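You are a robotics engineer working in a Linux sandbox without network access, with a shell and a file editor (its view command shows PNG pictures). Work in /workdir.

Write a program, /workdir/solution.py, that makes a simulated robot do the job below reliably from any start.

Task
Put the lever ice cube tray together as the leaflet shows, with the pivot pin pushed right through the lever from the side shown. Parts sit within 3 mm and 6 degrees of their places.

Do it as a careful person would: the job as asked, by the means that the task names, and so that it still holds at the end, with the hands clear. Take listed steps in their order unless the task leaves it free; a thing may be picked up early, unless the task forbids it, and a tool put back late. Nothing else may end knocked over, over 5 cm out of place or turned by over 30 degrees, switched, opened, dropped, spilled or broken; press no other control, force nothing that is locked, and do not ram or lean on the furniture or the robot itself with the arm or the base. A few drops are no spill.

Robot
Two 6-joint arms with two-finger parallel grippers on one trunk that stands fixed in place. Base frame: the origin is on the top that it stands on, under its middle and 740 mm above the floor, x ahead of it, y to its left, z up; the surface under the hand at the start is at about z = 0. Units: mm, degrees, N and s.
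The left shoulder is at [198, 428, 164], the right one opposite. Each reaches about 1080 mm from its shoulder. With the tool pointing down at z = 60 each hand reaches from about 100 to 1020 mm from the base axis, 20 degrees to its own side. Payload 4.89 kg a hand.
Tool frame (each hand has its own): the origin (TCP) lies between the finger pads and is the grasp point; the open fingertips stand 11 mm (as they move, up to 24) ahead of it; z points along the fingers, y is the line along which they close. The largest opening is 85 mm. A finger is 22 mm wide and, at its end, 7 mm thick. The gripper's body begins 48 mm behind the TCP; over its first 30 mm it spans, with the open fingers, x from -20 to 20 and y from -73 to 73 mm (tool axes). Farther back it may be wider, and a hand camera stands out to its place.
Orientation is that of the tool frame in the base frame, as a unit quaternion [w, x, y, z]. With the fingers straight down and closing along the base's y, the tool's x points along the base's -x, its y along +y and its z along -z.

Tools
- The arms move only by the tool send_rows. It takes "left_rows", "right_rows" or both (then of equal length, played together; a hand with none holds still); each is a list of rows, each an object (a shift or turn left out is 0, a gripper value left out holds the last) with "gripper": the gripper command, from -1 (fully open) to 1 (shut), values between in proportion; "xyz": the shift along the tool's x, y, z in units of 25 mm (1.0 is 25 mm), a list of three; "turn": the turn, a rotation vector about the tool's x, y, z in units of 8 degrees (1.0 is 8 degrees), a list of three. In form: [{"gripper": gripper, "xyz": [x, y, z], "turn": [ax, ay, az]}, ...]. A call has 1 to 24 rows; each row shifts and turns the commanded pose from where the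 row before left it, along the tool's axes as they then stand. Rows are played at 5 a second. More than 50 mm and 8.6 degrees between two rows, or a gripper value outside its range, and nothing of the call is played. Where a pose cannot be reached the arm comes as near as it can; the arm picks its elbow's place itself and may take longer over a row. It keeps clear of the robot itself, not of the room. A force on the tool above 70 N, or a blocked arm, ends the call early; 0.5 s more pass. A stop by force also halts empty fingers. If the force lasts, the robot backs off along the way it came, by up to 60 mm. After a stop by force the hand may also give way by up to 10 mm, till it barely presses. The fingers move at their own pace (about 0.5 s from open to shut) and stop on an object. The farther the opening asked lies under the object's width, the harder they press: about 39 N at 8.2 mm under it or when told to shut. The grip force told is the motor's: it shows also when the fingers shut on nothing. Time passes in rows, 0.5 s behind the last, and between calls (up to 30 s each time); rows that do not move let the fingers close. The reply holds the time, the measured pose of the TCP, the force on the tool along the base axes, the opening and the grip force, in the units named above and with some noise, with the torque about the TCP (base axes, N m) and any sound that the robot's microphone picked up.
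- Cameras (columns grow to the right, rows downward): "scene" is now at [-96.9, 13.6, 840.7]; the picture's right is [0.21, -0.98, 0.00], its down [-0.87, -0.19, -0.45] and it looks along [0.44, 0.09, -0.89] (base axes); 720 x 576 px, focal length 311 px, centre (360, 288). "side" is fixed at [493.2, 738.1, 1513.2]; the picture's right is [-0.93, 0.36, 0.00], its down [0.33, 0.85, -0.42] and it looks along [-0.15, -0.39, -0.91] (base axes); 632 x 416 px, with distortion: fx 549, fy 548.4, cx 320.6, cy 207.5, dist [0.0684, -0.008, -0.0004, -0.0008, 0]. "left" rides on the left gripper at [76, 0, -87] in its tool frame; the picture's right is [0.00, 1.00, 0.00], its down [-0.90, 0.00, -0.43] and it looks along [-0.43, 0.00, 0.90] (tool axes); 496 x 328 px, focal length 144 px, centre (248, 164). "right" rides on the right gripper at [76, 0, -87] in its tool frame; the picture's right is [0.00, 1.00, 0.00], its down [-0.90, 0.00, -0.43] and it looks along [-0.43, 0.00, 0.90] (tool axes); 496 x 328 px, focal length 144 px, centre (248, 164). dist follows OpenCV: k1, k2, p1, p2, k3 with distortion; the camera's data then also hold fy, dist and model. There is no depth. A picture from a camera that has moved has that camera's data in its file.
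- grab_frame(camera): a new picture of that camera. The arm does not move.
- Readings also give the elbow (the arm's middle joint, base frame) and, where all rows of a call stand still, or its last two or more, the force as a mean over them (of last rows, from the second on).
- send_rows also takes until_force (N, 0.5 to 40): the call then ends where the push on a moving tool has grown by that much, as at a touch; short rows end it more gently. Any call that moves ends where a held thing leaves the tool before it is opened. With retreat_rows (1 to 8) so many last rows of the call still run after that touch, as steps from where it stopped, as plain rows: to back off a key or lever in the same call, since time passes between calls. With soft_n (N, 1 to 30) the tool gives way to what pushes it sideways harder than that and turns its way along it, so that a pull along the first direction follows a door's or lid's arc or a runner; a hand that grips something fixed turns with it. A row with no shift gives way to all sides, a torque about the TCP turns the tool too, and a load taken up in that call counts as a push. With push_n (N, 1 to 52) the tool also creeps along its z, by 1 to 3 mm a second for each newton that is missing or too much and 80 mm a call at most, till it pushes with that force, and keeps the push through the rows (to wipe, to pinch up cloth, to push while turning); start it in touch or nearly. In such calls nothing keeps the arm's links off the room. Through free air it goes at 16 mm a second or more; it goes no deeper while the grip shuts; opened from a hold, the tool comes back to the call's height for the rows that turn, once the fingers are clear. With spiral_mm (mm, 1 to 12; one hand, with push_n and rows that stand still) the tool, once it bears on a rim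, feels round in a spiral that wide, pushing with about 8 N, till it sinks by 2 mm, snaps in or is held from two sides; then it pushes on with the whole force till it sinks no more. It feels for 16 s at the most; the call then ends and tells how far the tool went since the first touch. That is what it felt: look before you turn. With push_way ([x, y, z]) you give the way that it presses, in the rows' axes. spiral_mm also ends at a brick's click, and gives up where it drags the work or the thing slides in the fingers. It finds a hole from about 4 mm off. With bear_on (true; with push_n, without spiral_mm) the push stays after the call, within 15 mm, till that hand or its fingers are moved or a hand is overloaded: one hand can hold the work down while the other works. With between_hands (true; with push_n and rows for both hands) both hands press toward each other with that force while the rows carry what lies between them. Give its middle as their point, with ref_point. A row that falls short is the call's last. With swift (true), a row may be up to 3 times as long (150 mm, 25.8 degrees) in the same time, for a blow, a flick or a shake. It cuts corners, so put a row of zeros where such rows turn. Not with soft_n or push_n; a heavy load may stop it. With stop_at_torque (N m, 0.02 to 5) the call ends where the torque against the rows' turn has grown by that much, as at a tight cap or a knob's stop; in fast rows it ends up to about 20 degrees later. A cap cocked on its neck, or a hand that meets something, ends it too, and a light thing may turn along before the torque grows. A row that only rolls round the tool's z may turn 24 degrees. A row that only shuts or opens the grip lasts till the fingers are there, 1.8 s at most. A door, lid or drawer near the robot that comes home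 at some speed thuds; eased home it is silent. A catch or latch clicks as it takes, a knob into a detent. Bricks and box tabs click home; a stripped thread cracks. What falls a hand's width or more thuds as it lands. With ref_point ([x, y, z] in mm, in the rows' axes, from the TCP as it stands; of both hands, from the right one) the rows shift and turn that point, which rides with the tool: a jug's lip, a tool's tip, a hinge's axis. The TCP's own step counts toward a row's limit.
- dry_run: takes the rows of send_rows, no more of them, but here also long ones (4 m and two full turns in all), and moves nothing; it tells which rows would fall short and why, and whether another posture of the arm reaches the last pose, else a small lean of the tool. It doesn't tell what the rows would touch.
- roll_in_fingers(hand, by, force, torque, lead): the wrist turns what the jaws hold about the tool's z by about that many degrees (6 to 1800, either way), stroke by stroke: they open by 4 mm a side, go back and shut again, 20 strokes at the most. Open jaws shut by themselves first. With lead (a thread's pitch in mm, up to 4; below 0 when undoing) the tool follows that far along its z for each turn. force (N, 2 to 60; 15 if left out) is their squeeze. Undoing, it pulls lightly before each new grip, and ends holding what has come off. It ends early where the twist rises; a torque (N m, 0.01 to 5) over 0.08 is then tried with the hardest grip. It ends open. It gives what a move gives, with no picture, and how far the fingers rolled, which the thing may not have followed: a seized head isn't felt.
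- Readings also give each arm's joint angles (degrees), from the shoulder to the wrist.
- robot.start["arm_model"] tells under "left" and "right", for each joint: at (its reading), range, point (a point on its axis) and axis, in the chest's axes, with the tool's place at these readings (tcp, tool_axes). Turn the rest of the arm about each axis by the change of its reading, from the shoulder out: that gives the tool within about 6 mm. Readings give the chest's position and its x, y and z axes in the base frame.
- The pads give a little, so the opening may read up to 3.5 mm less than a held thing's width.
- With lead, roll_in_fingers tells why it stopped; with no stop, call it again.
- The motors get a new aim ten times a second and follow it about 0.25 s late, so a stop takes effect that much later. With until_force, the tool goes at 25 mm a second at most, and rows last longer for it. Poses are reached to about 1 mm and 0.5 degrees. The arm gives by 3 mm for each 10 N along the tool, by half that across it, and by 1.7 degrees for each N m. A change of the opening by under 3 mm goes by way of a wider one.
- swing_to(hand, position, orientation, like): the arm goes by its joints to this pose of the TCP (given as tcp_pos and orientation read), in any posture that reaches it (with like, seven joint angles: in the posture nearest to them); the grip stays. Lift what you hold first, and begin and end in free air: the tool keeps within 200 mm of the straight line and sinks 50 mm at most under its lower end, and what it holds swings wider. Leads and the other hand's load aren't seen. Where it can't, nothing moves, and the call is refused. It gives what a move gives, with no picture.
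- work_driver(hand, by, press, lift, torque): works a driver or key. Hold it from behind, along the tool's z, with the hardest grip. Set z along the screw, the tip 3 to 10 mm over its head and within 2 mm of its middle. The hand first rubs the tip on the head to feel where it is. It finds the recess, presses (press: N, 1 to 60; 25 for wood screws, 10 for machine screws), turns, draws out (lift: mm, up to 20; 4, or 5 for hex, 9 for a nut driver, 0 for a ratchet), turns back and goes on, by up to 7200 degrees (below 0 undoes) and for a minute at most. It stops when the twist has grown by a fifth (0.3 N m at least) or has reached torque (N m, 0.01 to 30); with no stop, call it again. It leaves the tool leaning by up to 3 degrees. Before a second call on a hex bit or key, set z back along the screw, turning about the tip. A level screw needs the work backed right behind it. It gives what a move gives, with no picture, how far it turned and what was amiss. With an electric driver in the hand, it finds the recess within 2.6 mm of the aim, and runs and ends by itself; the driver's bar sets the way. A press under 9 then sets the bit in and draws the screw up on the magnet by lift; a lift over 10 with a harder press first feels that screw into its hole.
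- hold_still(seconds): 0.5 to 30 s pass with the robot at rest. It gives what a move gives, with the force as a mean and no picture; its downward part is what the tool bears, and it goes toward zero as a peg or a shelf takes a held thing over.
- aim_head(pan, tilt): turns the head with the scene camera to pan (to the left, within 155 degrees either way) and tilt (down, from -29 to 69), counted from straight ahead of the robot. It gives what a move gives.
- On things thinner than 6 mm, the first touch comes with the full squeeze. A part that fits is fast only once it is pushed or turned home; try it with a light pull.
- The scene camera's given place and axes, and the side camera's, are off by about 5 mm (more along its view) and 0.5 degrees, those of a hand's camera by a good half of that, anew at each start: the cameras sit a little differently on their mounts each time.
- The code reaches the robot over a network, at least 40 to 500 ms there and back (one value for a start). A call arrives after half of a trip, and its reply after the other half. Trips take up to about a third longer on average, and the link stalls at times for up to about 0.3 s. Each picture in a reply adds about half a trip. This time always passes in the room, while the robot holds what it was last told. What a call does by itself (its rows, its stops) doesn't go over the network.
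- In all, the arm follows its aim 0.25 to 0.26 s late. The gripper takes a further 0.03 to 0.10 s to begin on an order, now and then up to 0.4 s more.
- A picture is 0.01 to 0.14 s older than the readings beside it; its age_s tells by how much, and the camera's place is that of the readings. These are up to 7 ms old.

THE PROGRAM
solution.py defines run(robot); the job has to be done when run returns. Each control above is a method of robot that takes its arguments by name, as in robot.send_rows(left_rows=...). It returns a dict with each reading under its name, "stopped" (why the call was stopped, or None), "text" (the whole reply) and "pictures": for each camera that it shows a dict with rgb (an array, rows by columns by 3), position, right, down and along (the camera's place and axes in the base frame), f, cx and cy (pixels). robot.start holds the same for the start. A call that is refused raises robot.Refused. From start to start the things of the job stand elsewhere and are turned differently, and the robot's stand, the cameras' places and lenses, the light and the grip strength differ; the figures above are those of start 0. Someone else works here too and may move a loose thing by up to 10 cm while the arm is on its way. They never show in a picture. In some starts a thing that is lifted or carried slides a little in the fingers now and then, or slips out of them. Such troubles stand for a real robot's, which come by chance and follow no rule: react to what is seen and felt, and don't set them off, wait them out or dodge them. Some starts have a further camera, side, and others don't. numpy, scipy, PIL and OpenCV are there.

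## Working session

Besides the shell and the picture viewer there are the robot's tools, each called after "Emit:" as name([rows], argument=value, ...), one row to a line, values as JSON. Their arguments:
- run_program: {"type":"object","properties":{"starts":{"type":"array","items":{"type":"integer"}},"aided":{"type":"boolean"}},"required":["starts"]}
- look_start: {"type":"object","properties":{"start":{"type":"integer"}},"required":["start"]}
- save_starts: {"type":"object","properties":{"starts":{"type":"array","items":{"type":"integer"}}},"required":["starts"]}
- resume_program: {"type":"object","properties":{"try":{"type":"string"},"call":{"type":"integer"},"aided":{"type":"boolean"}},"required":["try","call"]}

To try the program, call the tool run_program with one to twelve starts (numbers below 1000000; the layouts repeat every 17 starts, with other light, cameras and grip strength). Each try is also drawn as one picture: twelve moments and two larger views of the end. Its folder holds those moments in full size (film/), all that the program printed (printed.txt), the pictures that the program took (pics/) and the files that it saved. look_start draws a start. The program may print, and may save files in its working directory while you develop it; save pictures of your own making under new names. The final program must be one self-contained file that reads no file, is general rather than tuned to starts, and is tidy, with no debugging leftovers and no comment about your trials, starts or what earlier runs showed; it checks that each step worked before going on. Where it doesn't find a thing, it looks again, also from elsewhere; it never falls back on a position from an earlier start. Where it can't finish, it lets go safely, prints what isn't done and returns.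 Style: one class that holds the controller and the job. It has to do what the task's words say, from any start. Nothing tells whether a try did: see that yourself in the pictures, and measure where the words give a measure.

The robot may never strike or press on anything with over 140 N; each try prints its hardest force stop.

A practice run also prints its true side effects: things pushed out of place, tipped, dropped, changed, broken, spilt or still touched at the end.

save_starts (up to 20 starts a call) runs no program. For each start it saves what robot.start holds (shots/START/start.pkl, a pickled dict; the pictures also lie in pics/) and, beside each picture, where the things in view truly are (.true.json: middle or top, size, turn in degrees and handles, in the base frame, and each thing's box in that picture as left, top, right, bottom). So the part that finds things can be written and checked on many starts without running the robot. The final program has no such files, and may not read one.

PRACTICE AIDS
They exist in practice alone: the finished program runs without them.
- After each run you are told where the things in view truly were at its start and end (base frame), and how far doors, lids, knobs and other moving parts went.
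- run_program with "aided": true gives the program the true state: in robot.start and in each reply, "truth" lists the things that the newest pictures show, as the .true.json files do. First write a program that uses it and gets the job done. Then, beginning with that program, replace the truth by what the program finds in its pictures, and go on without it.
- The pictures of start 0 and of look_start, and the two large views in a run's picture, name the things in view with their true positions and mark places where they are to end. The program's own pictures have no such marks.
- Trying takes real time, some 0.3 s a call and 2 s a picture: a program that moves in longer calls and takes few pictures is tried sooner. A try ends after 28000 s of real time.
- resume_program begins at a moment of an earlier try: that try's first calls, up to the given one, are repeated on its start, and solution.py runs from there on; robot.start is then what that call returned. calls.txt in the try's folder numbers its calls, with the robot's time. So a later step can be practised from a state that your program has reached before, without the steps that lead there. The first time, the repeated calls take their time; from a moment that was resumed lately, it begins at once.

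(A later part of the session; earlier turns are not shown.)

Emit:
run_program(starts=[2,3,7,1,4,10,11,12,13,14,15,16], aided=true)

```text
start 2: the program ran to its end; ended at 734 s after 671 calls; force stops 0; side effects: none; picture: runs/018_start2/film.png
truly, at the start (base frame, mm): ice cube pan middle [218.0, -10.0, 19.0], turned 6.0 degrees; slotted spine middle [442.0, -345.0, 36.0], turned -91.0 degrees; divider middle [283.0, 439.0, 29.0], turned -88.0 degrees; divider middle [284.0, 397.0, 29.0], turned -88.0 degrees; divider middle [285.0, 355.0, 29.0], turned -88.0 degrees; divider middle [287.0, 313.0, 29.0], turned -88.0 degrees; divider middle [288.0, 271.0, 29.0], turned -88.0 degrees; divider middle [289.0, 229.0, 29.0], turned -88.0 degrees; link rail middle [350.0, -306.0, 18.0], turned -97.0 degrees; lever middle [106.0, -209.0, 10.0], turned -149.0 degrees; pivot pin middle [442.0, -25.0, 7.0], turned -73.0 degrees; leaflet middle [652.0, -95.0, 133.0], turned -75.0 degrees; divider stand middle [286.0, 334.0, 9.0], turned -88.0 degrees; rail rest middle [350.0, -306.0, 6.0], turned -97.0 degrees; spine stand middle [442.0, -345.0, 8.0], turned -91.0 degrees
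truly, at the end (base frame, mm): ice cube pan middle [219.0, -9.0, 19.0], turned 6.0 degrees; slotted spine middle [220.0, -9.0, 35.0], turned 6.0 degrees; divider middle [169.0, -14.0, 28.0], turned -174.0 degrees; divider middle [203.0, -11.0, 28.0], turned -174.0 degrees; divider middle [237.0, -7.0, 28.0], turned 7.0 degrees; divider middle [271.0, -4.0, 28.0], turned -174.0 degrees; divider middle [136.0, -17.0, 28.0], turned -174.0 degrees; divider middle [260.0, -4.0, 48.0], turned 6.0 degrees; link rail middle [350.0, -306.0, 18.0], turned -97.0 degrees; lever middle [106.0, -209.0, 10.0], turned -149.0 degrees; pivot pin middle [442.0, -25.0, 7.0], turned -73.0 degrees
["Not done: dividers, link rail, lever, pivot pin (the divider doesn't go into its place).\n"]

start 3: the program ran to its end; ended at 903 s after 640 calls; force stops 1, the hardest at 70 N; side effects: none; picture: runs/018_start3/film.png
truly, at the start (base frame, mm): ice cube pan middle [375.0, -15.0, 19.0], turned -169.0 degrees; slotted spine middle [469.0, -449.0, 36.0], turned -77.0 degrees; divider middle [360.0, 317.0, 29.0], turned -86.0 degrees; divider middle [363.0, 275.0, 29.0], turned -86.0 degrees; divider middle [366.0, 233.0, 29.0], turned -86.0 degrees; divider middle [369.0, 191.0, 29.0], turned -86.0 degrees; divider middle [372.0, 149.0, 29.0], turned -86.0 degrees; divider middle [375.0, 107.0, 29.0], turned -86.0 degrees; link rail middle [339.0, -429.0, 18.0], turned -114.0 degrees; lever middle [191.0, -496.0, 10.0], turned -101.0 degrees; pivot pin middle [414.0, -250.0, 7.0], turned -70.0 degrees; divider stand middle [367.0, 212.0, 9.0], turned -86.0 degrees; leaflet middle [657.0, -47.0, 133.0], turned -99.0 degrees
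truly, at the end (base frame, mm): ice cube pan middle [375.0, -14.0, 19.0], turned -168.0 degrees; slotted spine middle [375.0, -14.0, 35.0], turned 12.0 degrees; divider middle [459.0, 3.0, 28.0], turned -168.0 degrees; divider middle [425.0, -4.0, 28.0], turned -168.0 degrees; divider middle [392.0, -11.0, 28.0], turned -168.0 degrees; divider middle [359.0, -18.0, 28.0], turned -168.0 degrees; divider middle [325.0, -25.0, 28.0], turned -168.0 degrees; divider middle [292.0, -32.0, 28.0], turned -168.0 degrees; link rail middle [396.0, -437.0, 6.0], turned -112.0 degrees; lever middle [191.0, -496.0, 10.0], turned -101.0 degrees; pivot pin middle [414.0, -250.0, 7.0], turned -70.0 degrees
["Not done: link rail, lever, pivot pin (the rail doesn't go into its place).\n"]

start 7: the program ran to its end; ended at 669 s after 472 calls; force stops 0; side effects: none; picture: runs/018_start7/film.png
truly, at the start (base frame, mm): ice cube pan middle [336.0, 40.0, 19.0], turned -13.0 degrees; slotted spine middle [366.0, -237.0, 36.0], turned -119.0 degrees; divider middle [288.0, 421.0, 29.0], turned -118.0 degrees; divider middle [269.0, 383.0, 29.0], turned -118.0 degrees; divider middle [249.0, 346.0, 29.0], turned -118.0 degrees; divider middle [230.0, 309.0, 29.0], turned -118.0 degrees; divider middle [210.0, 272.0, 29.0], turned -118.0 degrees; divider middle [191.0, 235.0, 29.0], turned -118.0 degrees; link rail middle [259.0, -309.0, 18.0], turned -88.0 degrees; lever middle [112.0, -233.0, 10.0], turned 40.0 degrees; pivot pin middle [338.0, -87.0, 7.0], turned -97.0 degrees; leaflet middle [645.0, 59.0, 133.0], turned -76.0 degrees; divider stand middle [240.0, 328.0, 9.0], turned -118.0 degrees; spine stand middle [366.0, -237.0, 8.0], turned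 -119.0 degrees
truly, at the end (base frame, mm): ice cube pan middle [337.0, 39.0, 19.0], turned -13.0 degrees; slotted spine middle [337.0, 40.0, 35.0], turned -13.0 degrees; divider middle [387.0, 28.0, 28.0], turned 168.0 degrees; divider middle [353.0, 36.0, 28.0], turned 167.0 degrees; divider middle [320.0, 43.0, 28.0], turned 168.0 degrees; divider middle [287.0, 51.0, 28.0], turned 168.0 degrees; divider middle [254.0, 58.0, 28.0], turned 167.0 degrees; divider middle [419.0, 21.0, 28.0], turned 168.0 degrees; link rail middle [336.0, 40.0, 42.0], turned -12.0 degrees; lever middle [352.0, 36.0, 57.0], turned -12.0 degrees; pivot pin middle [441.0, 13.0, 58.0], turned 162.0 degrees
['The tray is assembled.\n']

start 1: the program ran to its end; ended at 1027 s after 1363 calls; force stops 0; side effects: none; picture: runs/018_start1/film.png
truly, at the start (base frame, mm): ice cube pan middle [231.0, 40.0, 19.0], turned -49.0 degrees; slotted spine middle [435.0, -297.0, 36.0], turned -77.0 degrees; divider middle [282.0, 437.0, 29.0], turned -118.0 degrees; divider middle [263.0, 400.0, 29.0], turned -118.0 degrees; divider middle [243.0, 363.0, 29.0], turned -118.0 degrees; divider middle [224.0, 326.0, 29.0], turned -118.0 degrees; divider middle [204.0, 288.0, 29.0], turned -118.0 degrees; divider middle [185.0, 251.0, 29.0], turned -118.0 degrees; link rail middle [301.0, -212.0, 18.0], turned -77.0 degrees; lever middle [144.0, -189.0, 10.0], turned 134.0 degrees; pivot pin middle [451.0, 12.0, 7.0], turned -77.0 degrees; leaflet middle [595.0, -62.0, 133.0], turned -90.0 degrees; rail rest middle [301.0, -212.0, 6.0], turned -77.0 degrees; spine stand middle [435.0, -297.0, 8.0], turned -77.0 degrees
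truly, at the end (base frame, mm): ice cube pan middle [231.0, 40.0, 19.0], turned -49.0 degrees; slotted spine middle [232.0, 40.0, 35.0], turned 131.0 degrees; divider middle [198.0, 78.0, 28.0], turned 132.0 degrees; divider middle [245.0, 373.0, 18.0], turned -107.0 degrees; divider middle [221.0, 52.0, 28.0], turned 132.0 degrees; divider middle [243.0, 27.0, 28.0], turned 131.0 degrees; divider middle [265.0, 1.0, 28.0], turned 132.0 degrees; divider middle [288.0, -24.0, 28.0], turned 131.0 degrees; link rail middle [301.0, -212.0, 18.0], turned -77.0 degrees; lever middle [144.0, -189.0, 10.0], turned 134.0 degrees; pivot pin middle [451.0, 12.0, 7.0], turned -77.0 degrees
["Not done: dividers, link rail, lever, pivot pin (the divider doesn't go into its place).\n"]

start 4: the program ran to its end; ended at 1076 s after 810 calls; force stops 0; side effects: none; picture: runs/018_start4/film.png
truly, at the start (base frame, mm): ice cube pan middle [241.0, -33.0, 19.0], turned 107.0 degrees; slotted spine middle [467.0, -288.0, 36.0], turned -90.0 degrees; divider middle [312.0, 356.0, 29.0], turned -116.0 degrees; divider middle [293.0, 319.0, 29.0], turned -116.0 degrees; divider middle [275.0, 281.0, 29.0], turned -116.0 degrees; divider middle [256.0, 243.0, 29.0], turned -116.0 degrees; divider middle [237.0, 205.0, 29.0], turned -116.0 degrees; divider middle [219.0, 168.0, 29.0], turned -116.0 degrees; link rail middle [384.0, -313.0, 18.0], turned -88.0 degrees; lever middle [303.0, -335.0, 10.0], turned -81.0 degrees; pivot pin middle [286.0, -198.0, 7.0], turned -95.0 degrees; leaflet middle [662.0, -72.0, 133.0], turned -95.0 degrees; spine stand middle [467.0, -288.0, 8.0], turned -90.0 degrees; rail rest middle [384.0, -313.0, 6.0], turned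 -88.0 degrees; divider stand middle [265.0, 262.0, 9.0], turned -116.0 degrees
truly, at the end (base frame, mm): ice cube pan middle [234.0, -29.0, 19.0], turned 105.0 degrees; slotted spine middle [234.0, -30.0, 35.0], turned -75.0 degrees; divider middle [230.0, -14.0, 28.0], turned 100.0 degrees; divider middle [239.0, -47.0, 28.0], turned -80.0 degrees; divider middle [212.0, 52.0, 28.0], turned -75.0 degrees; divider middle [276.0, 240.0, 18.0], turned -13.0 degrees; divider middle [234.0, -30.0, 44.0], turned -75.0 degrees; divider middle [221.0, 19.0, 28.0], turned 105.0 degrees; link rail middle [384.0, -313.0, 18.0], turned -88.0 degrees; lever middle [303.0, -335.0, 10.0], turned -81.0 degrees; pivot pin middle [286.0, -198.0, 7.0], turned -95.0 degrees
["Not done: dividers, link rail, lever, pivot pin (the divider doesn't go into its place).\n"]

start 10: the program ran to its end; ended at 731 s after 491 calls; force stops 0; side effects: none; picture: runs/018_start10/film.png
truly, at the start (base frame, mm): ice cube pan middle [171.0, 146.0, 19.0], turned -174.0 degrees; slotted spine middle [404.0, -266.0, 36.0], turned -65.0 degrees; divider middle [390.0, 505.0, 29.0], turned -119.0 degrees; divider middle [370.0, 468.0, 29.0], turned -119.0 degrees; divider middle [349.0, 431.0, 29.0], turned -119.0 degrees; divider middle [329.0, 395.0, 29.0], turned -119.0 degrees; divider middle [308.0, 358.0, 29.0], turned -119.0 degrees; divider middle [288.0, 321.0, 29.0], turned -119.0 degrees; link rail middle [240.0, -194.0, 18.0], turned -72.0 degrees; lever middle [120.0, -164.0, 10.0], turned -94.0 degrees; pivot pin middle [391.0, -25.0, 7.0], turned -93.0 degrees; leaflet middle [653.0, 151.0, 133.0], turned -107.0 degrees; rail rest middle [240.0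, -194.0, 6.0], turned -72.0 degrees; spine stand middle [404.0, -266.0, 8.0], turned -65.0 degrees
truly, at the end (base frame, mm): ice cube pan middle [173.0, 158.0, 19.0], turned -169.0 degrees; slotted spine middle [174.0, 158.0, 35.0], turned 11.0 degrees; divider middle [223.0, 168.0, 28.0], turned -169.0 degrees; divider middle [190.0, 161.0, 28.0], turned -169.0 degrees; divider middle [157.0, 154.0, 28.0], turned -169.0 degrees; divider middle [257.0, 174.0, 28.0], turned -169.0 degrees; divider middle [123.0, 148.0, 28.0], turned -169.0 degrees; divider middle [90.0, 141.0, 28.0], turned -169.0 degrees; link rail middle [174.0, 158.0, 42.0], turned 11.0 degrees; lever middle [189.0, 162.0, 57.0], turned 12.0 degrees; pivot pin middle [280.0, 177.0, 58.0], turned 6.0 degrees
['The tray is assembled.\n']

start 11: the program ran to its end; ended at 693 s after 437 calls; force stops 0; side effects: none; picture: runs/018_start11/film.png
truly, at the start (base frame, mm): ice cube pan middle [196.0, -126.0, 19.0], turned -72.0 degrees; slotted spine middle [486.0, -425.0, 36.0], turned -94.0 degrees; divider middle [452.0, 298.0, 29.0], turned -119.0 degrees; divider middle [432.0, 261.0, 29.0], turned -119.0 degrees; divider middle [412.0, 224.0, 29.0], turned -119.0 degrees; divider middle [391.0, 188.0, 29.0], turned -119.0 degrees; divider middle [371.0, 151.0, 29.0], turned -119.0 degrees; divider middle [351.0, 114.0, 29.0], turned -119.0 degrees; link rail middle [384.0, -355.0, 18.0], turned -101.0 degrees; lever middle [260.0, -394.0, 10.0], turned -74.0 degrees; pivot pin middle [457.0, -126.0, 7.0], turned -89.0 degrees; leaflet middle [670.0, -233.0, 133.0], turned -103.0 degrees; divider stand middle [402.0, 206.0, 9.0], turned -119.0 degrees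; spine stand middle [486.0, -425.0, 8.0], turned -94.0 degrees; rail rest middle [384.0, -355.0, 6.0], turned -101.0 degrees
truly, at the end (base frame, mm): ice cube pan middle [196.0, -124.0, 19.0], turned -73.0 degrees; slotted spine middle [196.0, -124.0, 35.0], turned 107.0 degrees; divider middle [171.0, -42.0, 28.0], turned 107.0 degrees; divider middle [181.0, -75.0, 28.0], turned 107.0 degrees; divider middle [191.0, -107.0, 28.0], turned 107.0 degrees; divider middle [201.0, -140.0, 28.0], turned 107.0 degrees; divider middle [211.0, -172.0, 28.0], turned -73.0 degrees; divider middle [221.0, -205.0, 28.0], turned -69.0 degrees; link rail middle [196.0, -124.0, 42.0], turned -72.0 degrees; lever middle [191.0, -109.0, 57.0], turned 108.0 degrees; pivot pin middle [168.0, -19.0, 58.0], turned 9.0 degrees
['The tray is assembled.\n']

start 12: the program ran to its end; ended at 839 s after 593 calls; force stops 0; side effects: none; picture: runs/018_start12/film.png
truly, at the start (base frame, mm): ice cube pan middle [224.0, 4.0, 19.0], turned -89.0 degrees; slotted spine middle [398.0, -301.0, 36.0], turned -72.0 degrees; divider middle [241.0, 434.0, 29.0], turned -80.0 degrees; divider middle [248.0, 393.0, 29.0], turned -80.0 degrees; divider middle [255.0, 351.0, 29.0], turned -80.0 degrees; divider middle [262.0, 310.0, 29.0], turned -80.0 degrees; divider middle [269.0, 269.0, 29.0], turned -80.0 degrees; divider middle [276.0, 227.0, 29.0], turned -80.0 degrees; link rail middle [218.0, -297.0, 18.0], turned -112.0 degrees; lever middle [-8.0, -258.0, 10.0], turned -22.0 degrees; pivot pin middle [323.0, -17.0, 7.0], turned -100.0 degrees; leaflet middle [591.0, -6.0, 133.0], turned -88.0 degrees; spine stand middle [398.0, -301.0, 8.0], turned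 -72.0 degrees
truly, at the end (base frame, mm): ice cube pan middle [223.0, 3.0, 19.0], turned -88.0 degrees; slotted spine middle [224.0, 3.0, 35.0], turned -88.0 degrees; divider middle [224.0, -14.0, 28.0], turned -88.0 degrees; divider middle [223.0, 20.0, 28.0], turned 92.0 degrees; divider middle [221.0, 54.0, 28.0], turned -88.0 degrees; divider middle [225.0, -48.0, 28.0], turned -88.0 degrees; divider middle [220.0, 88.0, 28.0], turned -88.0 degrees; divider middle [226.0, -82.0, 28.0], turned 92.0 degrees; link rail middle [223.0, 2.0, 42.0], turned -88.0 degrees; lever middle [225.0, -12.0, 57.0], turned -88.0 degrees; pivot pin middle [195.0, -99.0, 21.0], turned -111.0 degrees
['The tray is assembled.\n']

start 13: the program ran to its end; ended at 876 s after 654 calls; force stops 0; side effects: none; picture: runs/018_start13/film.png
truly, at the start (base frame, mm): ice cube pan middle [253.0, -10.0, 19.0], turned 60.0 degrees; slotted spine middle [455.0, -297.0, 36.0], turned -89.0 degrees; divider middle [226.0, 437.0, 29.0], turned -65.0 degrees; divider middle [244.0, 399.0, 29.0], turned -65.0 degrees; divider middle [263.0, 361.0, 29.0], turned -65.0 degrees; divider middle [281.0, 323.0, 29.0], turned -65.0 degrees; divider middle [299.0, 285.0, 29.0], turned -65.0 degrees; divider middle [317.0, 247.0, 29.0], turned -65.0 degrees; link rail middle [383.0, -278.0, 18.0], turned -96.0 degrees; lever middle [163.0, -261.0, 10.0], turned -21.0 degrees; pivot pin middle [447.0, -91.0, 7.0], turned -62.0 degrees; leaflet middle [651.0, -7.0, 133.0], turned -104.0 degrees; divider stand middle [272.0, 342.0, 9.0], turned -65.0 degrees; spine stand middle [455.0, -297.0, 8.0], turned -89.0 degrees; rail rest middle [383.0, -278.0, 6.0], turned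 -96.0 degrees
truly, at the end (base frame, mm): ice cube pan middle [255.0, -9.0, 19.0], turned 59.0 degrees; slotted spine middle [255.0, -9.0, 35.0], turned -121.0 degrees; divider middle [263.0, 6.0, 28.0], turned -121.0 degrees; divider middle [281.0, 35.0, 28.0], turned 59.0 degrees; divider middle [228.0, -52.0, 28.0], turned 59.0 degrees; divider middle [211.0, -82.0, 28.0], turned -121.0 degrees; divider middle [299.0, 64.0, 28.0], turned -121.0 degrees; divider middle [246.0, -23.0, 28.0], turned -121.0 degrees; link rail middle [255.0, -8.0, 42.0], turned -121.0 degrees; lever middle [247.0, -23.0, 57.0], turned -121.0 degrees; pivot pin middle [197.0, -100.0, 58.0], turned 64.0 degrees
['The tray is assembled.\n']

start 14: the program ran to its end; ended at 1186 s after 709 calls; force stops 0; side effects: none; picture: runs/018_start14/film.png
truly, at the start (base frame, mm): ice cube pan middle [251.0, 18.0, 19.0], turned -98.0 degrees; slotted spine middle [332.0, -325.0, 36.0], turned -102.0 degrees; divider middle [266.0, 460.0, 29.0], turned -62.0 degrees; divider middle [285.0, 423.0, 29.0], turned -62.0 degrees; divider middle [304.0, 386.0, 29.0], turned -62.0 degrees; divider middle [324.0, 348.0, 29.0], turned -62.0 degrees; divider middle [343.0, 311.0, 29.0], turned -62.0 degrees; divider middle [363.0, 274.0, 29.0], turned -62.0 degrees; link rail middle [235.0, -284.0, 18.0], turned -96.0 degrees; lever middle [47.0, -212.0, 10.0], turned 32.0 degrees; pivot pin middle [391.0, 19.0, 7.0], turned -102.0 degrees; leaflet middle [587.0, 122.0, 133.0], turned -76.0 degrees; divider stand middle [314.0, 367.0, 9.0], turned -62.0 degrees
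truly, at the end (base frame, mm): ice cube pan middle [249.0, 17.0, 19.0], turned -99.0 degrees; slotted spine middle [249.0, 17.0, 35.0], turned -99.0 degrees; divider middle [246.0, 0.0, 28.0], turned -101.0 degrees; divider middle [252.0, 34.0, 28.0], turned -99.0 degrees; divider middle [241.0, -36.0, 40.0], turned -101.0 degrees; divider middle [243.0, -19.0, 41.0], turned -102.0 degrees; divider middle [257.0, 67.0, 28.0], turned -99.0 degrees; divider middle [263.0, 101.0, 28.0], turned -99.0 degrees; link rail middle [235.0, -284.0, 18.0], turned -96.0 degrees; lever middle [47.0, -212.0, 10.0], turned 32.0 degrees; pivot pin middle [391.0, 19.0, 7.0], turned -102.0 degrees
["Not done: dividers, link rail, lever, pivot pin (the divider doesn't go into its place).\n"]

start 15: the program ran to its end; ended at 910 s after 417 calls; force stops 0; side effects: none; picture: runs/018_start15/film.png
truly, at the start (base frame, mm): ice cube pan middle [195.0, 63.0, 19.0], turned 9.0 degrees; slotted spine middle [384.0, -104.0, 36.0], turned -95.0 degrees; divider middle [365.0, 552.0, 29.0], turned -110.0 degrees; divider middle [351.0, 513.0, 29.0], turned -110.0 degrees; divider middle [336.0, 473.0, 29.0], turned -110.0 degrees; divider middle [322.0, 434.0, 29.0], turned -110.0 degrees; divider middle [308.0, 395.0, 29.0], turned -110.0 degrees; divider middle [293.0, 355.0, 29.0], turned -110.0 degrees; link rail middle [261.0, -131.0, 18.0], turned -73.0 degrees; lever middle [50.0, -151.0, 10.0], turned 37.0 degrees; pivot pin middle [364.0, 171.0, 7.0], turned -65.0 degrees; leaflet middle [574.0, 222.0, 133.0], turned -74.0 degrees; divider stand middle [329.0, 454.0, 9.0], turned -110.0 degrees; spine stand middle [384.0, -104.0, 8.0], turned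 -95.0 degrees; rail rest middle [261.0, -131.0, 6.0], turned -73.0 degrees
truly, at the end (base frame, mm): ice cube pan middle [194.0, 63.0, 19.0], turned 9.0 degrees; slotted spine middle [194.0, 64.0, 35.0], turned 9.0 degrees; divider middle [278.0, 77.0, 28.0], turned -171.0 degrees; divider middle [244.0, 72.0, 28.0], turned -171.0 degrees; divider middle [210.0, 66.0, 28.0], turned -171.0 degrees; divider middle [177.0, 61.0, 28.0], turned -171.0 degrees; divider middle [143.0, 56.0, 28.0], turned -171.0 degrees; divider middle [110.0, 51.0, 28.0], turned 9.0 degrees; link rail middle [193.0, 65.0, 42.0], turned 9.0 degrees; lever middle [209.0, 67.0, 57.0], turned 9.0 degrees; pivot pin middle [301.0, 77.0, 58.0], turned 9.0 degrees
['The tray is assembled.\n']

start 16: the program ran to its end; ended at 783 s after 492 calls; force stops 0; side effects: none; picture: runs/018_start16/film.png
truly, at the start (base frame, mm): ice cube pan middle [280.0, -67.0, 19.0], turned -169.0 degrees; slotted spine middle [457.0, -397.0, 36.0], turned -86.0 degrees; divider middle [293.0, 268.0, 29.0], turned -75.0 degrees; divider middle [305.0, 227.0, 29.0], turned -75.0 degrees; divider middle [316.0, 187.0, 29.0], turned -75.0 degrees; divider middle [327.0, 146.0, 29.0], turned -75.0 degrees; divider middle [338.0, 106.0, 29.0], turned -75.0 degrees; divider middle [349.0, 65.0, 29.0], turned -75.0 degrees; link rail middle [375.0, -356.0, 18.0], turned -93.0 degrees; lever middle [228.0, -357.0, 10.0], turned -71.0 degrees; pivot pin middle [313.0, -244.0, 7.0], turned -93.0 degrees; leaflet middle [669.0, -121.0, 133.0], turned -87.0 degrees; spine stand middle [457.0, -397.0, 8.0], turned -86.0 degrees; rail rest middle [375.0, -356.0, 6.0], turned -93.0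 degrees; divider stand middle [321.0, 167.0, 9.0], turned -75.0 degrees
truly, at the end (base frame, mm): ice cube pan middle [280.0, -69.0, 19.0], turned -168.0 degrees; slotted spine middle [279.0, -68.0, 35.0], turned 12.0 degrees; divider middle [329.0, -59.0, 28.0], turned -168.0 degrees; divider middle [296.0, -65.0, 28.0], turned -168.0 degrees; divider middle [363.0, -52.0, 28.0], turned -168.0 degrees; divider middle [263.0, -72.0, 28.0], turned -168.0 degrees; divider middle [230.0, -79.0, 28.0], turned -168.0 degrees; divider middle [196.0, -86.0, 28.0], turned -168.0 degrees; link rail middle [279.0, -68.0, 42.0], turned 12.0 degrees; lever middle [295.0, -65.0, 57.0], turned 12.0 degrees; pivot pin middle [386.0, -51.0, 58.0], turned 12.0 degrees
['The tray is assembled.\n']
```

```bash
cd /workdir; grep -H -E "TESTDROP|END" runs/018*/log.txt | cut -c6-190
```

```text
018_start1/log.txt: 366    TESTDROP divider [-4.4  3.2] [([245.0, 374.0, 18.0], -105.0, 90)]
018_start1/log.txt:1026  END [('spine', [-0.7, -0.7, 16.0], 0, 0), ('rail', [-234.5, 115.8, -1.0], -28, 0), ('lever', [-112.7, 217.5, -9.0], 3, 0), ('pin', [-167.5, -145.3, -12.0], -28,
018_start10/log.txt: 272    TESTDROP divider [0.8 0.2] [([350.0, 432.0, 29.0], -119.0, 6), ([339.0, 411.0, 26.0], -119.0, 68)]
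018_start10/log.txt: 475    TESTDROP rail [-0.2  0.8] [([240.0, -195.0, 18.0], -75.0, 0)]
018_start10/log.txt: 525    TESTDROP lever [-0.1 -0.7] [([118.0, -165.0, 10.0], -98.0, 0)]
018_start10/log.txt: 599    TESTDROP pin [-1.9  1.9] [([385.0, -71.0, 7.0], -93.0, 90)]
018_start10/log.txt: 731  END [('spine', [1.0, -0.2, 16.0], 0, 2), ('rail', [1.0, -0.2, 23.0], 0, 0), ('lever', [16.5, 0.7, 38.0], 1, 0), ('pin', [108.6, -2.6, 39.0], -5, 96)]
018_start11/log.txt: 304    TESTDROP divider [-15.2  -2.8] []
018_start11/log.txt: 453    TESTDROP rail [14.4  1.1] [([398.0, -353.0, 18.0], -103.0, 0)]
018_start11/log.txt: 520    TESTDROP lever [-0.1  0.8] [([259.0, -396.0, 10.0], -72.0, 0)]
018_start11/log.txt: 640    TESTDROP pin [-1.8 -1. ] [([456.0, -172.0, 7.0], -73.0, 90)]
018_start11/log.txt: 693  END [('spine', [0.0, 0.0, 16.0], 0, 2), ('rail', [0.0, 0.0, 23.0], 1, 0), ('lever', [15.8, 0.4, 38.0], 1, 0), ('pin', [108.6, -4.2, 39.0], 82, 95)]
018_start12/log.txt: 121    TESTDROP spine [-3.3  1.9] [([396.0, -293.0, 42.0], -73.0, 8)]
018_start12/log.txt: 239    TESTDROP divider [ 1.4 -0.4] [([269.0, 270.0, 29.0], -80.0, 6), ([274.0, 247.0, 26.0], -80.0, 68)]
018_start12/log.txt: 256    TESTDROP divider [-8.4  7.5] [([274.0, 252.0, 18.0], -82.0, 90)]
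018_start12/log.txt: 303    TESTDROP divider [0.1 0.6] [([267.0, 291.0, 20.0], -80.0, 86), ([274.0, 252.0, 18.0], 88.0, 90)]
018_start12/log.txt: 638    TESTDROP rail [-0.3  3.5] [([217.0, -295.0, 18.0], -112.0, 0)]
018_start12/log.txt: 726    TESTDROP lever [5.3 0.8] [([-5.0, -258.0, 10.0], -23.0, 0)]
018_start12/log.txt: 787    TESTDROP pin [ 1.3 -0.2] [([287.0, 16.0, 20.0], 68.0, 139)]
018_start12/log.txt: 838  END [('spine', [0.0, 1.0, 16.0], 0, 2), ('rail', [1.0, -0.0, 23.0], 0, 0), ('lever', [15.1, 1.5, 38.0], 0, 0), ('pin', [100.9, -31.6, 2.0], -23, 119)]
018_start13/log.txt:  80    TESTDROP spine [-2.8 12.6] [([453.0, -289.0, 43.0], -88.0, 4)]
018_start13/log.txt: 206    TESTDROP divider [-9.9  5.3] [([316.0, 230.0, 18.0], 110.0, 90)]
018_start13/log.txt: 256    TESTDROP divider [-3.5  0.5] [([261.0, 363.0, 29.0], -64.0, 6), ([270.0, 343.0, 30.0], -65.0, 61), ([316.0, 230.0, 18.0], 110.0, 90)]
018_start13/log.txt: 271    TESTDROP divider [-11.2  -2.7] [([242.0, 402.0, 29.0], -64.0, 5), ([200.0, 351.0, 13.0], -154.0, 95), ([268.0, 345.0, 18.0], -91.0, 90), ([316.0, 232.0, 18.0
018_start13/log.txt: 732    TESTDROP rail [-4.9  0.4] [([377.0, -276.0, 18.0], -94.0, 0)]
018_start13/log.txt: 779    TESTDROP lever [-6.2 -1.8] [([158.0, -263.0, 10.0], -20.0, 0)]
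018_start13/log.txt: 834    TESTDROP pin [-3.2  1.9] [([373.0, 47.0, 7.0], -148.0, 90)]
018_start13/log.txt: 876  END [('spine', [0.0, 0.0, 16.0], 0, 2), ('rail', [-0.9, -0.5, 23.0], 0, 0), ('lever', [16.1, 0.4, 38.0], 0, 0), ('pin', [107.9, -2.5, 39.0], 5, 96)]
018_start14/log.txt: 187    TESTDROP divider [1.1 2.9] []
018_start14/log.txt: 286    TESTDROP divider [16.7  3. ] []
018_start14/log.txt: 304    TESTDROP divider [-3.2 -0.7] [([303.0, 388.0, 29.0], -63.0, 6), ([327.0, 376.0, 29.0], -64.0, 64)]
018_start14/log.txt: 325    TESTDROP divider [15.8 -9.1] [([332.0, 360.0, 20.0], 115.0, 94), ([320.0, 397.0, 18.0], -37.0, 90)]
018_start14/log.txt:1185  END [('spine', [0.0, 0.0, 16.0], 0, 0), ('rail', [299.1, 36.6, -1.0], 3, 0), ('lever', [259.6, -160.8, -9.0], -49, 0), ('pin', [-25.8, 139.7, -12.0], -3, 90)]
018_start15/log.txt: 654    TESTDROP rail [ -0.2 -14.5] [([262.0, -144.0, 18.0], -71.0, 0)]
018_start15/log.txt: 772    TESTDROP lever [-4.6 15.9] [([49.0, -135.0, 10.0], 30.0, 0)]
018_start15/log.txt: 861    TESTDROP pin [ 0.1 -0.1] [([363.0, 170.0, 7.0], -60.0, 90)]
018_start15/log.txt: 909  END [('spine', [0.2, 1.0, 16.0], 0, 1), ('rail', [-0.7, 2.1, 23.0], 0, 0), ('lever', [15.4, 1.6, 38.0], 0, 0), ('pin', [107.9, -3.2, 39.0], 0, 95)]
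018_start16/log.txt: 136    TESTDROP divider [-1.2  5.4] []
018_start16/log.txt: 326    TESTDROP divider [-2.8  2.1] [([321.0, 165.0, 18.0], -71.0, 90)]
018_start16/log.txt: 491    TESTDROP rail [-0.1  4.7] [([375.0, -351.0, 18.0], -93.0, 0)]
018_start16/log.txt: 562    TESTDROP lever [3.5 2.5] [([226.0, -361.0, 10.0], -77.0, 0)]
018_start16/log.txt: 685    TESTDROP pin [-0.7 -2.8] [([224.0, -206.0, 7.0], 60.0, 90)]
018_start16/log.txt: 782  END [('spine', [-0.8, 1.2, 16.0], 0, 1), ('rail', [-0.8, 1.2, 23.0], 0, 0), ('lever', [15.5, 0.9, 38.0], 0, 0), ('pin', [107.4, -4.0, 39.0], 0, 95)]
018_start2/log.txt: 152    TESTDROP divider [-0.8 -0.8] [([288.0, 272.0, 29.0], -88.0, 6), ([288.0, 249.0, 26.0], -88.0, 68)]
018_start2/log.txt: 170    TESTDROP divider [ 1.3 -8. ] [([288.0, 253.0, 18.0], 90.0, 90)]
018_start2/log.txt: 224    TESTDROP divider [-0.9  1.9] [([287.0, 291.0, 20.0], -88.0, 86), ([288.0, 253.0, 18.0], 93.0, 90)]
018_start2/log.txt: 240    TESTDROP divider [ 8.  11.7] [([283.0, 401.0, 29.0], -88.0, 6), ([293.0, 384.0, 35.0], -90.0, 43), ([287.0, 291.0, 20.0], -88.0, 86), ([288.0, 253.0, 18.0], 7
018_start2/log.txt: 256    TESTDROP divider [-2.3  1.7] [([168.0, 470.0, 1.0], 36.0, 90), ([294.0, 380.0, 18.0], -73.0, 90), ([288.0, 292.0, 20.0], -87.0, 86), ([289.0, 253.0, 18.0], 69
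018_start2/log.txt: 734  END [('spine', [1.0, -0.1, 16.0], 0, 0), ('rail', [99.9, -308.8, -1.0], 77, 0), ('lever', [-132.9, -187.4, -9.0], 25, 0), ('pin', [220.2, -38.7, -12.0], -79, 90
018_start3/log.txt:  74    TESTDROP spine [-1.6  1.3] [([470.0, -447.0, 36.0], -77.0, 0)]
018_start3/log.txt: 398    TESTDROP rail [23.1  2.9] [([396.0, -443.0, 6.0], -114.0, 180)]
018_start3/log.txt: 902  END [('spine', [0.0, 0.0, 16.0], 0, 0), ('rail', [-65.0, -418.5, -13.0], 56, 180), ('lever', [-277.7, -434.8, -9.0], 67, 0), ('pin', [-9.6, -239.0, -12.0], -82,
018_start4/log.txt:  76    TESTDROP spine [-1.3 -0. ] [([466.0, -300.0, 41.0], -87.0, 4)]
018_start4/log.txt: 331    TESTDROP divider [ 4.4 -5.1] [([238.0, 207.0, 29.0], -116.0, 6), ([234.0, 183.0, 26.0], -116.0, 68)]
018_start4/log.txt: 347    TESTDROP divider [-4.1  4.8] [([257.0, 245.0, 29.0], -116.0, 6), ([203.0, 245.0, 17.0], 177.0, 89), ([235.0, 186.0, 18.0], -115.0, 90)]
018_start4/log.txt: 362    TESTDROP divider [6.9 4.2] [([315.0, 362.0, 29.0], -116.0, 6), ([296.0, 325.0, 29.0], -116.0, 6), ([262.0, 231.0, 24.0], 154.0, 89), ([198.0, 250.0, 13.0], 15
018_start4/log.txt: 379    TESTDROP divider [-2.2 -6.3] [([296.0, 324.0, 29.0], -116.0, 6), ([285.0, 299.0, 18.0], 101.0, 90), ([262.0, 231.0, 24.0], 154.0, 89), ([197.0, 250.0, 13.0], 
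018_start4/log.txt: 395    TESTDROP divider [-2.3 -3.4] [([316.0, 365.0, 29.0], -116.0, 6), ([300.0, 349.0, 30.0], -116.0, 61), ([287.0, 300.0, 18.0], 103.0, 90), ([265.0, 234.0, 23.0],
018_start4/log.txt:1076  END [('spine', [1.0, -0.3, 16.0], 0, 0), ('rail', [313.4, 70.1, -1.0], -13, 0), ('lever', [313.4, -13.8, -9.0], -6, 0), ('pin', [176.7, 5.8, -12.0], -20, 90)]
018_start7/log.txt:  78    TESTDROP spine [0.1 0.2] [([366.0, -236.0, 47.0], -121.0, 0)]
018_start7/log.txt: 172    TESTDROP divider [-2.4 -4.6] []
018_start7/log.txt: 186    TESTDROP divider [ 6.5 -0.6] []
018_start7/log.txt: 200    TESTDROP divider [0.9 0.6] [([211.0, 273.0, 29.0], -118.0, 6), ([205.0, 250.0, 26.0], -118.0, 68)]
018_start7/log.txt: 527    TESTDROP rail [-1.3 -4.3] [([255.0, -313.0, 18.0], -89.0, 0)]
018_start7/log.txt: 574    TESTDROP lever [-7.4 15.9] [([107.0, -215.0, 10.0], 40.0, 0)]
018_start7/log.txt: 621    TESTDROP pin [ 1.2 -5.1] [([242.0, -95.0, 7.0], 10.0, 90)]
018_start7/log.txt: 669  END [('spine', [-0.2, 1.0, 16.0], 0, 1), ('rail', [-1.2, 0.8, 23.0], 1, 0), ('lever', [15.3, 0.3, 38.0], 1, 0), ('pin', [107.2, -2.7, 39.0], -5, 96)]
```

```bash
cd /workdir && f(){ grep -v -E "align pan|seated divider True|go FAIL" runs/018_start$1/log.txt | awk -v a=$2 -v b=$3 '$1>=a && $1<=b' | cut -c1-200; }; echo "--- 2"; f 2 330 560 | head -45; echo "--- 3"; f 3 400 600 | head -30
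```

```text
--- 2
 334      fit_outline 0.89 #40
 334     locate_fallen divider True [146.7 457.7   1.3] x [ 5.3 -8.5  0. ] z [8.5 5.3 0. ] [([168.0, 470.0, 1.0], 36.0, 90), ([294.0, 380.0, 18.0], -75.0, 90), ([288.0, 292.0, 20.0], -87.0, 86), ([289
 344    pick left divider True grip [  0.  -23.4  51.1] x [ 0.  -0.7 -0.7] w 17.9
 356    put_back divider None
 356   lay_aside left divider True [360.  480.    1.3]
 363     fit_outline 0.85 #44
 363    locate_fallen divider True [359.2 480.2   1.3] x [ 5.3 -8.5  0. ] z [8.5 5.3 0. ] [([379.0, 493.0, 1.0], 13.0, 90), ([294.0, 380.0, 18.0], -75.0, 90), ([288.0, 292.0, 20.0], -87.0, 86), ([289.
 374   pick left divider True grip [  0.  -20.3  57.2] x [-0.  -0.9 -0.5] w 18.0
 390  lower_in divider True off [ 1.2 -1.1 -0.6] F [-0.7 -0.5 -0.2] w 18.0
 400   touch_down -0.0
 422   search fallen divider 0.62 
 422  seek ['fallen divider']
 437     fit_outline 0.90 #52
 437    locate_fallen divider True [294.8 356.2  18.3] x [10.   0.4  0. ] z [-0.4 10.   0. ] [([294.0, 380.0, 18.0], -75.0, 90), ([288.0, 292.0, 20.0], -87.0, 86), ([289.0, 253.0, 18.0], 62.0, 90)]
 475    locate_fallen divider None [294.8 356.2  18.3] x [10.   0.4  0. ] z [-0.4 10.   0. ] [([294.0, 380.0, 18.0], -75.0, 90), ([288.0, 292.0, 20.0], -87.0, 86), ([289.0, 253.0, 18.0], 62.0, 90)]
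 475   locate divider None
 482      fit_outline 0.91 #55
 482     locate_fallen divider True [294.8 356.3  18.3] x [10.   0.5  0. ] z [-0.5 10.   0. ] [([294.0, 380.0, 18.0], -75.0, 90), ([288.0, 292.0, 20.0], -87.0, 86), ([289.0, 253.0, 18.0], 62.0, 90)]
 502    pick left divider True grip [  0.  -24.6  35.2] x [-0.   0.6 -0.8] w 18.0
 513    put_back divider None
 513   lay_aside left divider True [420.  360.    1.3]
 520     fit_outline 0.92 #59
 520    locate_fallen divider True [422.1 359.3   1.3] x [9.9 1.1 0. ] z [-1.1  9.9  0. ] [([420.0, 383.0, 1.0], -105.0, 90), ([295.0, 294.0, 20.0], -91.0, 86), ([292.0, 255.0, 18.0], 75.0, 90)]
 530   pick left divider True grip [  0.  -23.5  49.3] x [ 0.  -0.7 -0.7] w 17.9
 548  lower_in divider True off [ 0.   0.2 -0.1] F [0.5 0.2 0.2] w 17.9
 559   touch_down -0.0
--- 3
 400    align rail 0.54 err [ 8.2 -0.3  0. ] 0.1 tilt 180 #32
 402    align rail 0.69 err [-0.3 -0.3  0. ] 0.0 tilt 180 #33
 412   pick right rail True grip [ 0.4  0.  24.1] x [-1.  0. -0.] w 30.1
 417     search pan 0.46 err [-52.9   4.3   0. ] 0.2 tilt 0
 427     search pan 0.44 err [-79.8   2.8   0. ] -2.6 tilt 0
 428   approach True [-1.5  0. ]
 440     search pan 0.47 err [-23.9   2.6   0. ] -1.7 tilt 0
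 441   approach True [1.5 0. ]
 448  lower_in rail True off [-1.1 -0.2 -8.9] F [-0.5 -0.   0.5] w 30.1
 457   touch_down 5.0
 457  seated rail False
 466   pick right rail True grip [ 0.1  0.  16. ] x [-1.  0. -0.] w 30.1
 468      INHAND rail [ 0.3 -0.3 -5.6] tilt 180
 468     search pan 0.45 err [-28.8   1.4   0. ] -2.6 tilt 0
 475  lower_in rail True off [ 0.4  0.2 -5. ] F [ 0.3 -0.9 -0.1] w 30.1
 484   touch_down 5.0
 484  seated rail False
 492   pick right rail True grip [ 0.4  0.  17.4] x [-1.  0. -0.] w 29.6
 510  put_back rail None
 512    align rail 0.70 err [-0.1  0.5  0. ] 0.3 tilt 180 #38
 521   pick right rail True grip [ 0.6  0.  23.9] x [-1.  0. -0.] w 30.0
 526     search pan 0.47 err [-24.4   0.4   0. ] -1.7 tilt 0
 534  lower_in rail True off [ 0.  -0.1 -0. ] F [ 0.   0.3 -1.3] w 30.0
 544   touch_down 4.9
 544  seated rail False
 554   pick right rail True grip [-0.5  0.  16.1] x [-1.  0. -0.] w 30.0
 555      INHAND rail [-0.6 -0.5 -4.6] tilt 180
 555     search pan 0.46 err [-82.    3.3   0. ] -2.6 tilt 0
 564  lower_in rail True off [-0.2  0.  -4.8] F [ 0.7  0.  -0.9] w 30.0
 573   touch_down 5.0
```

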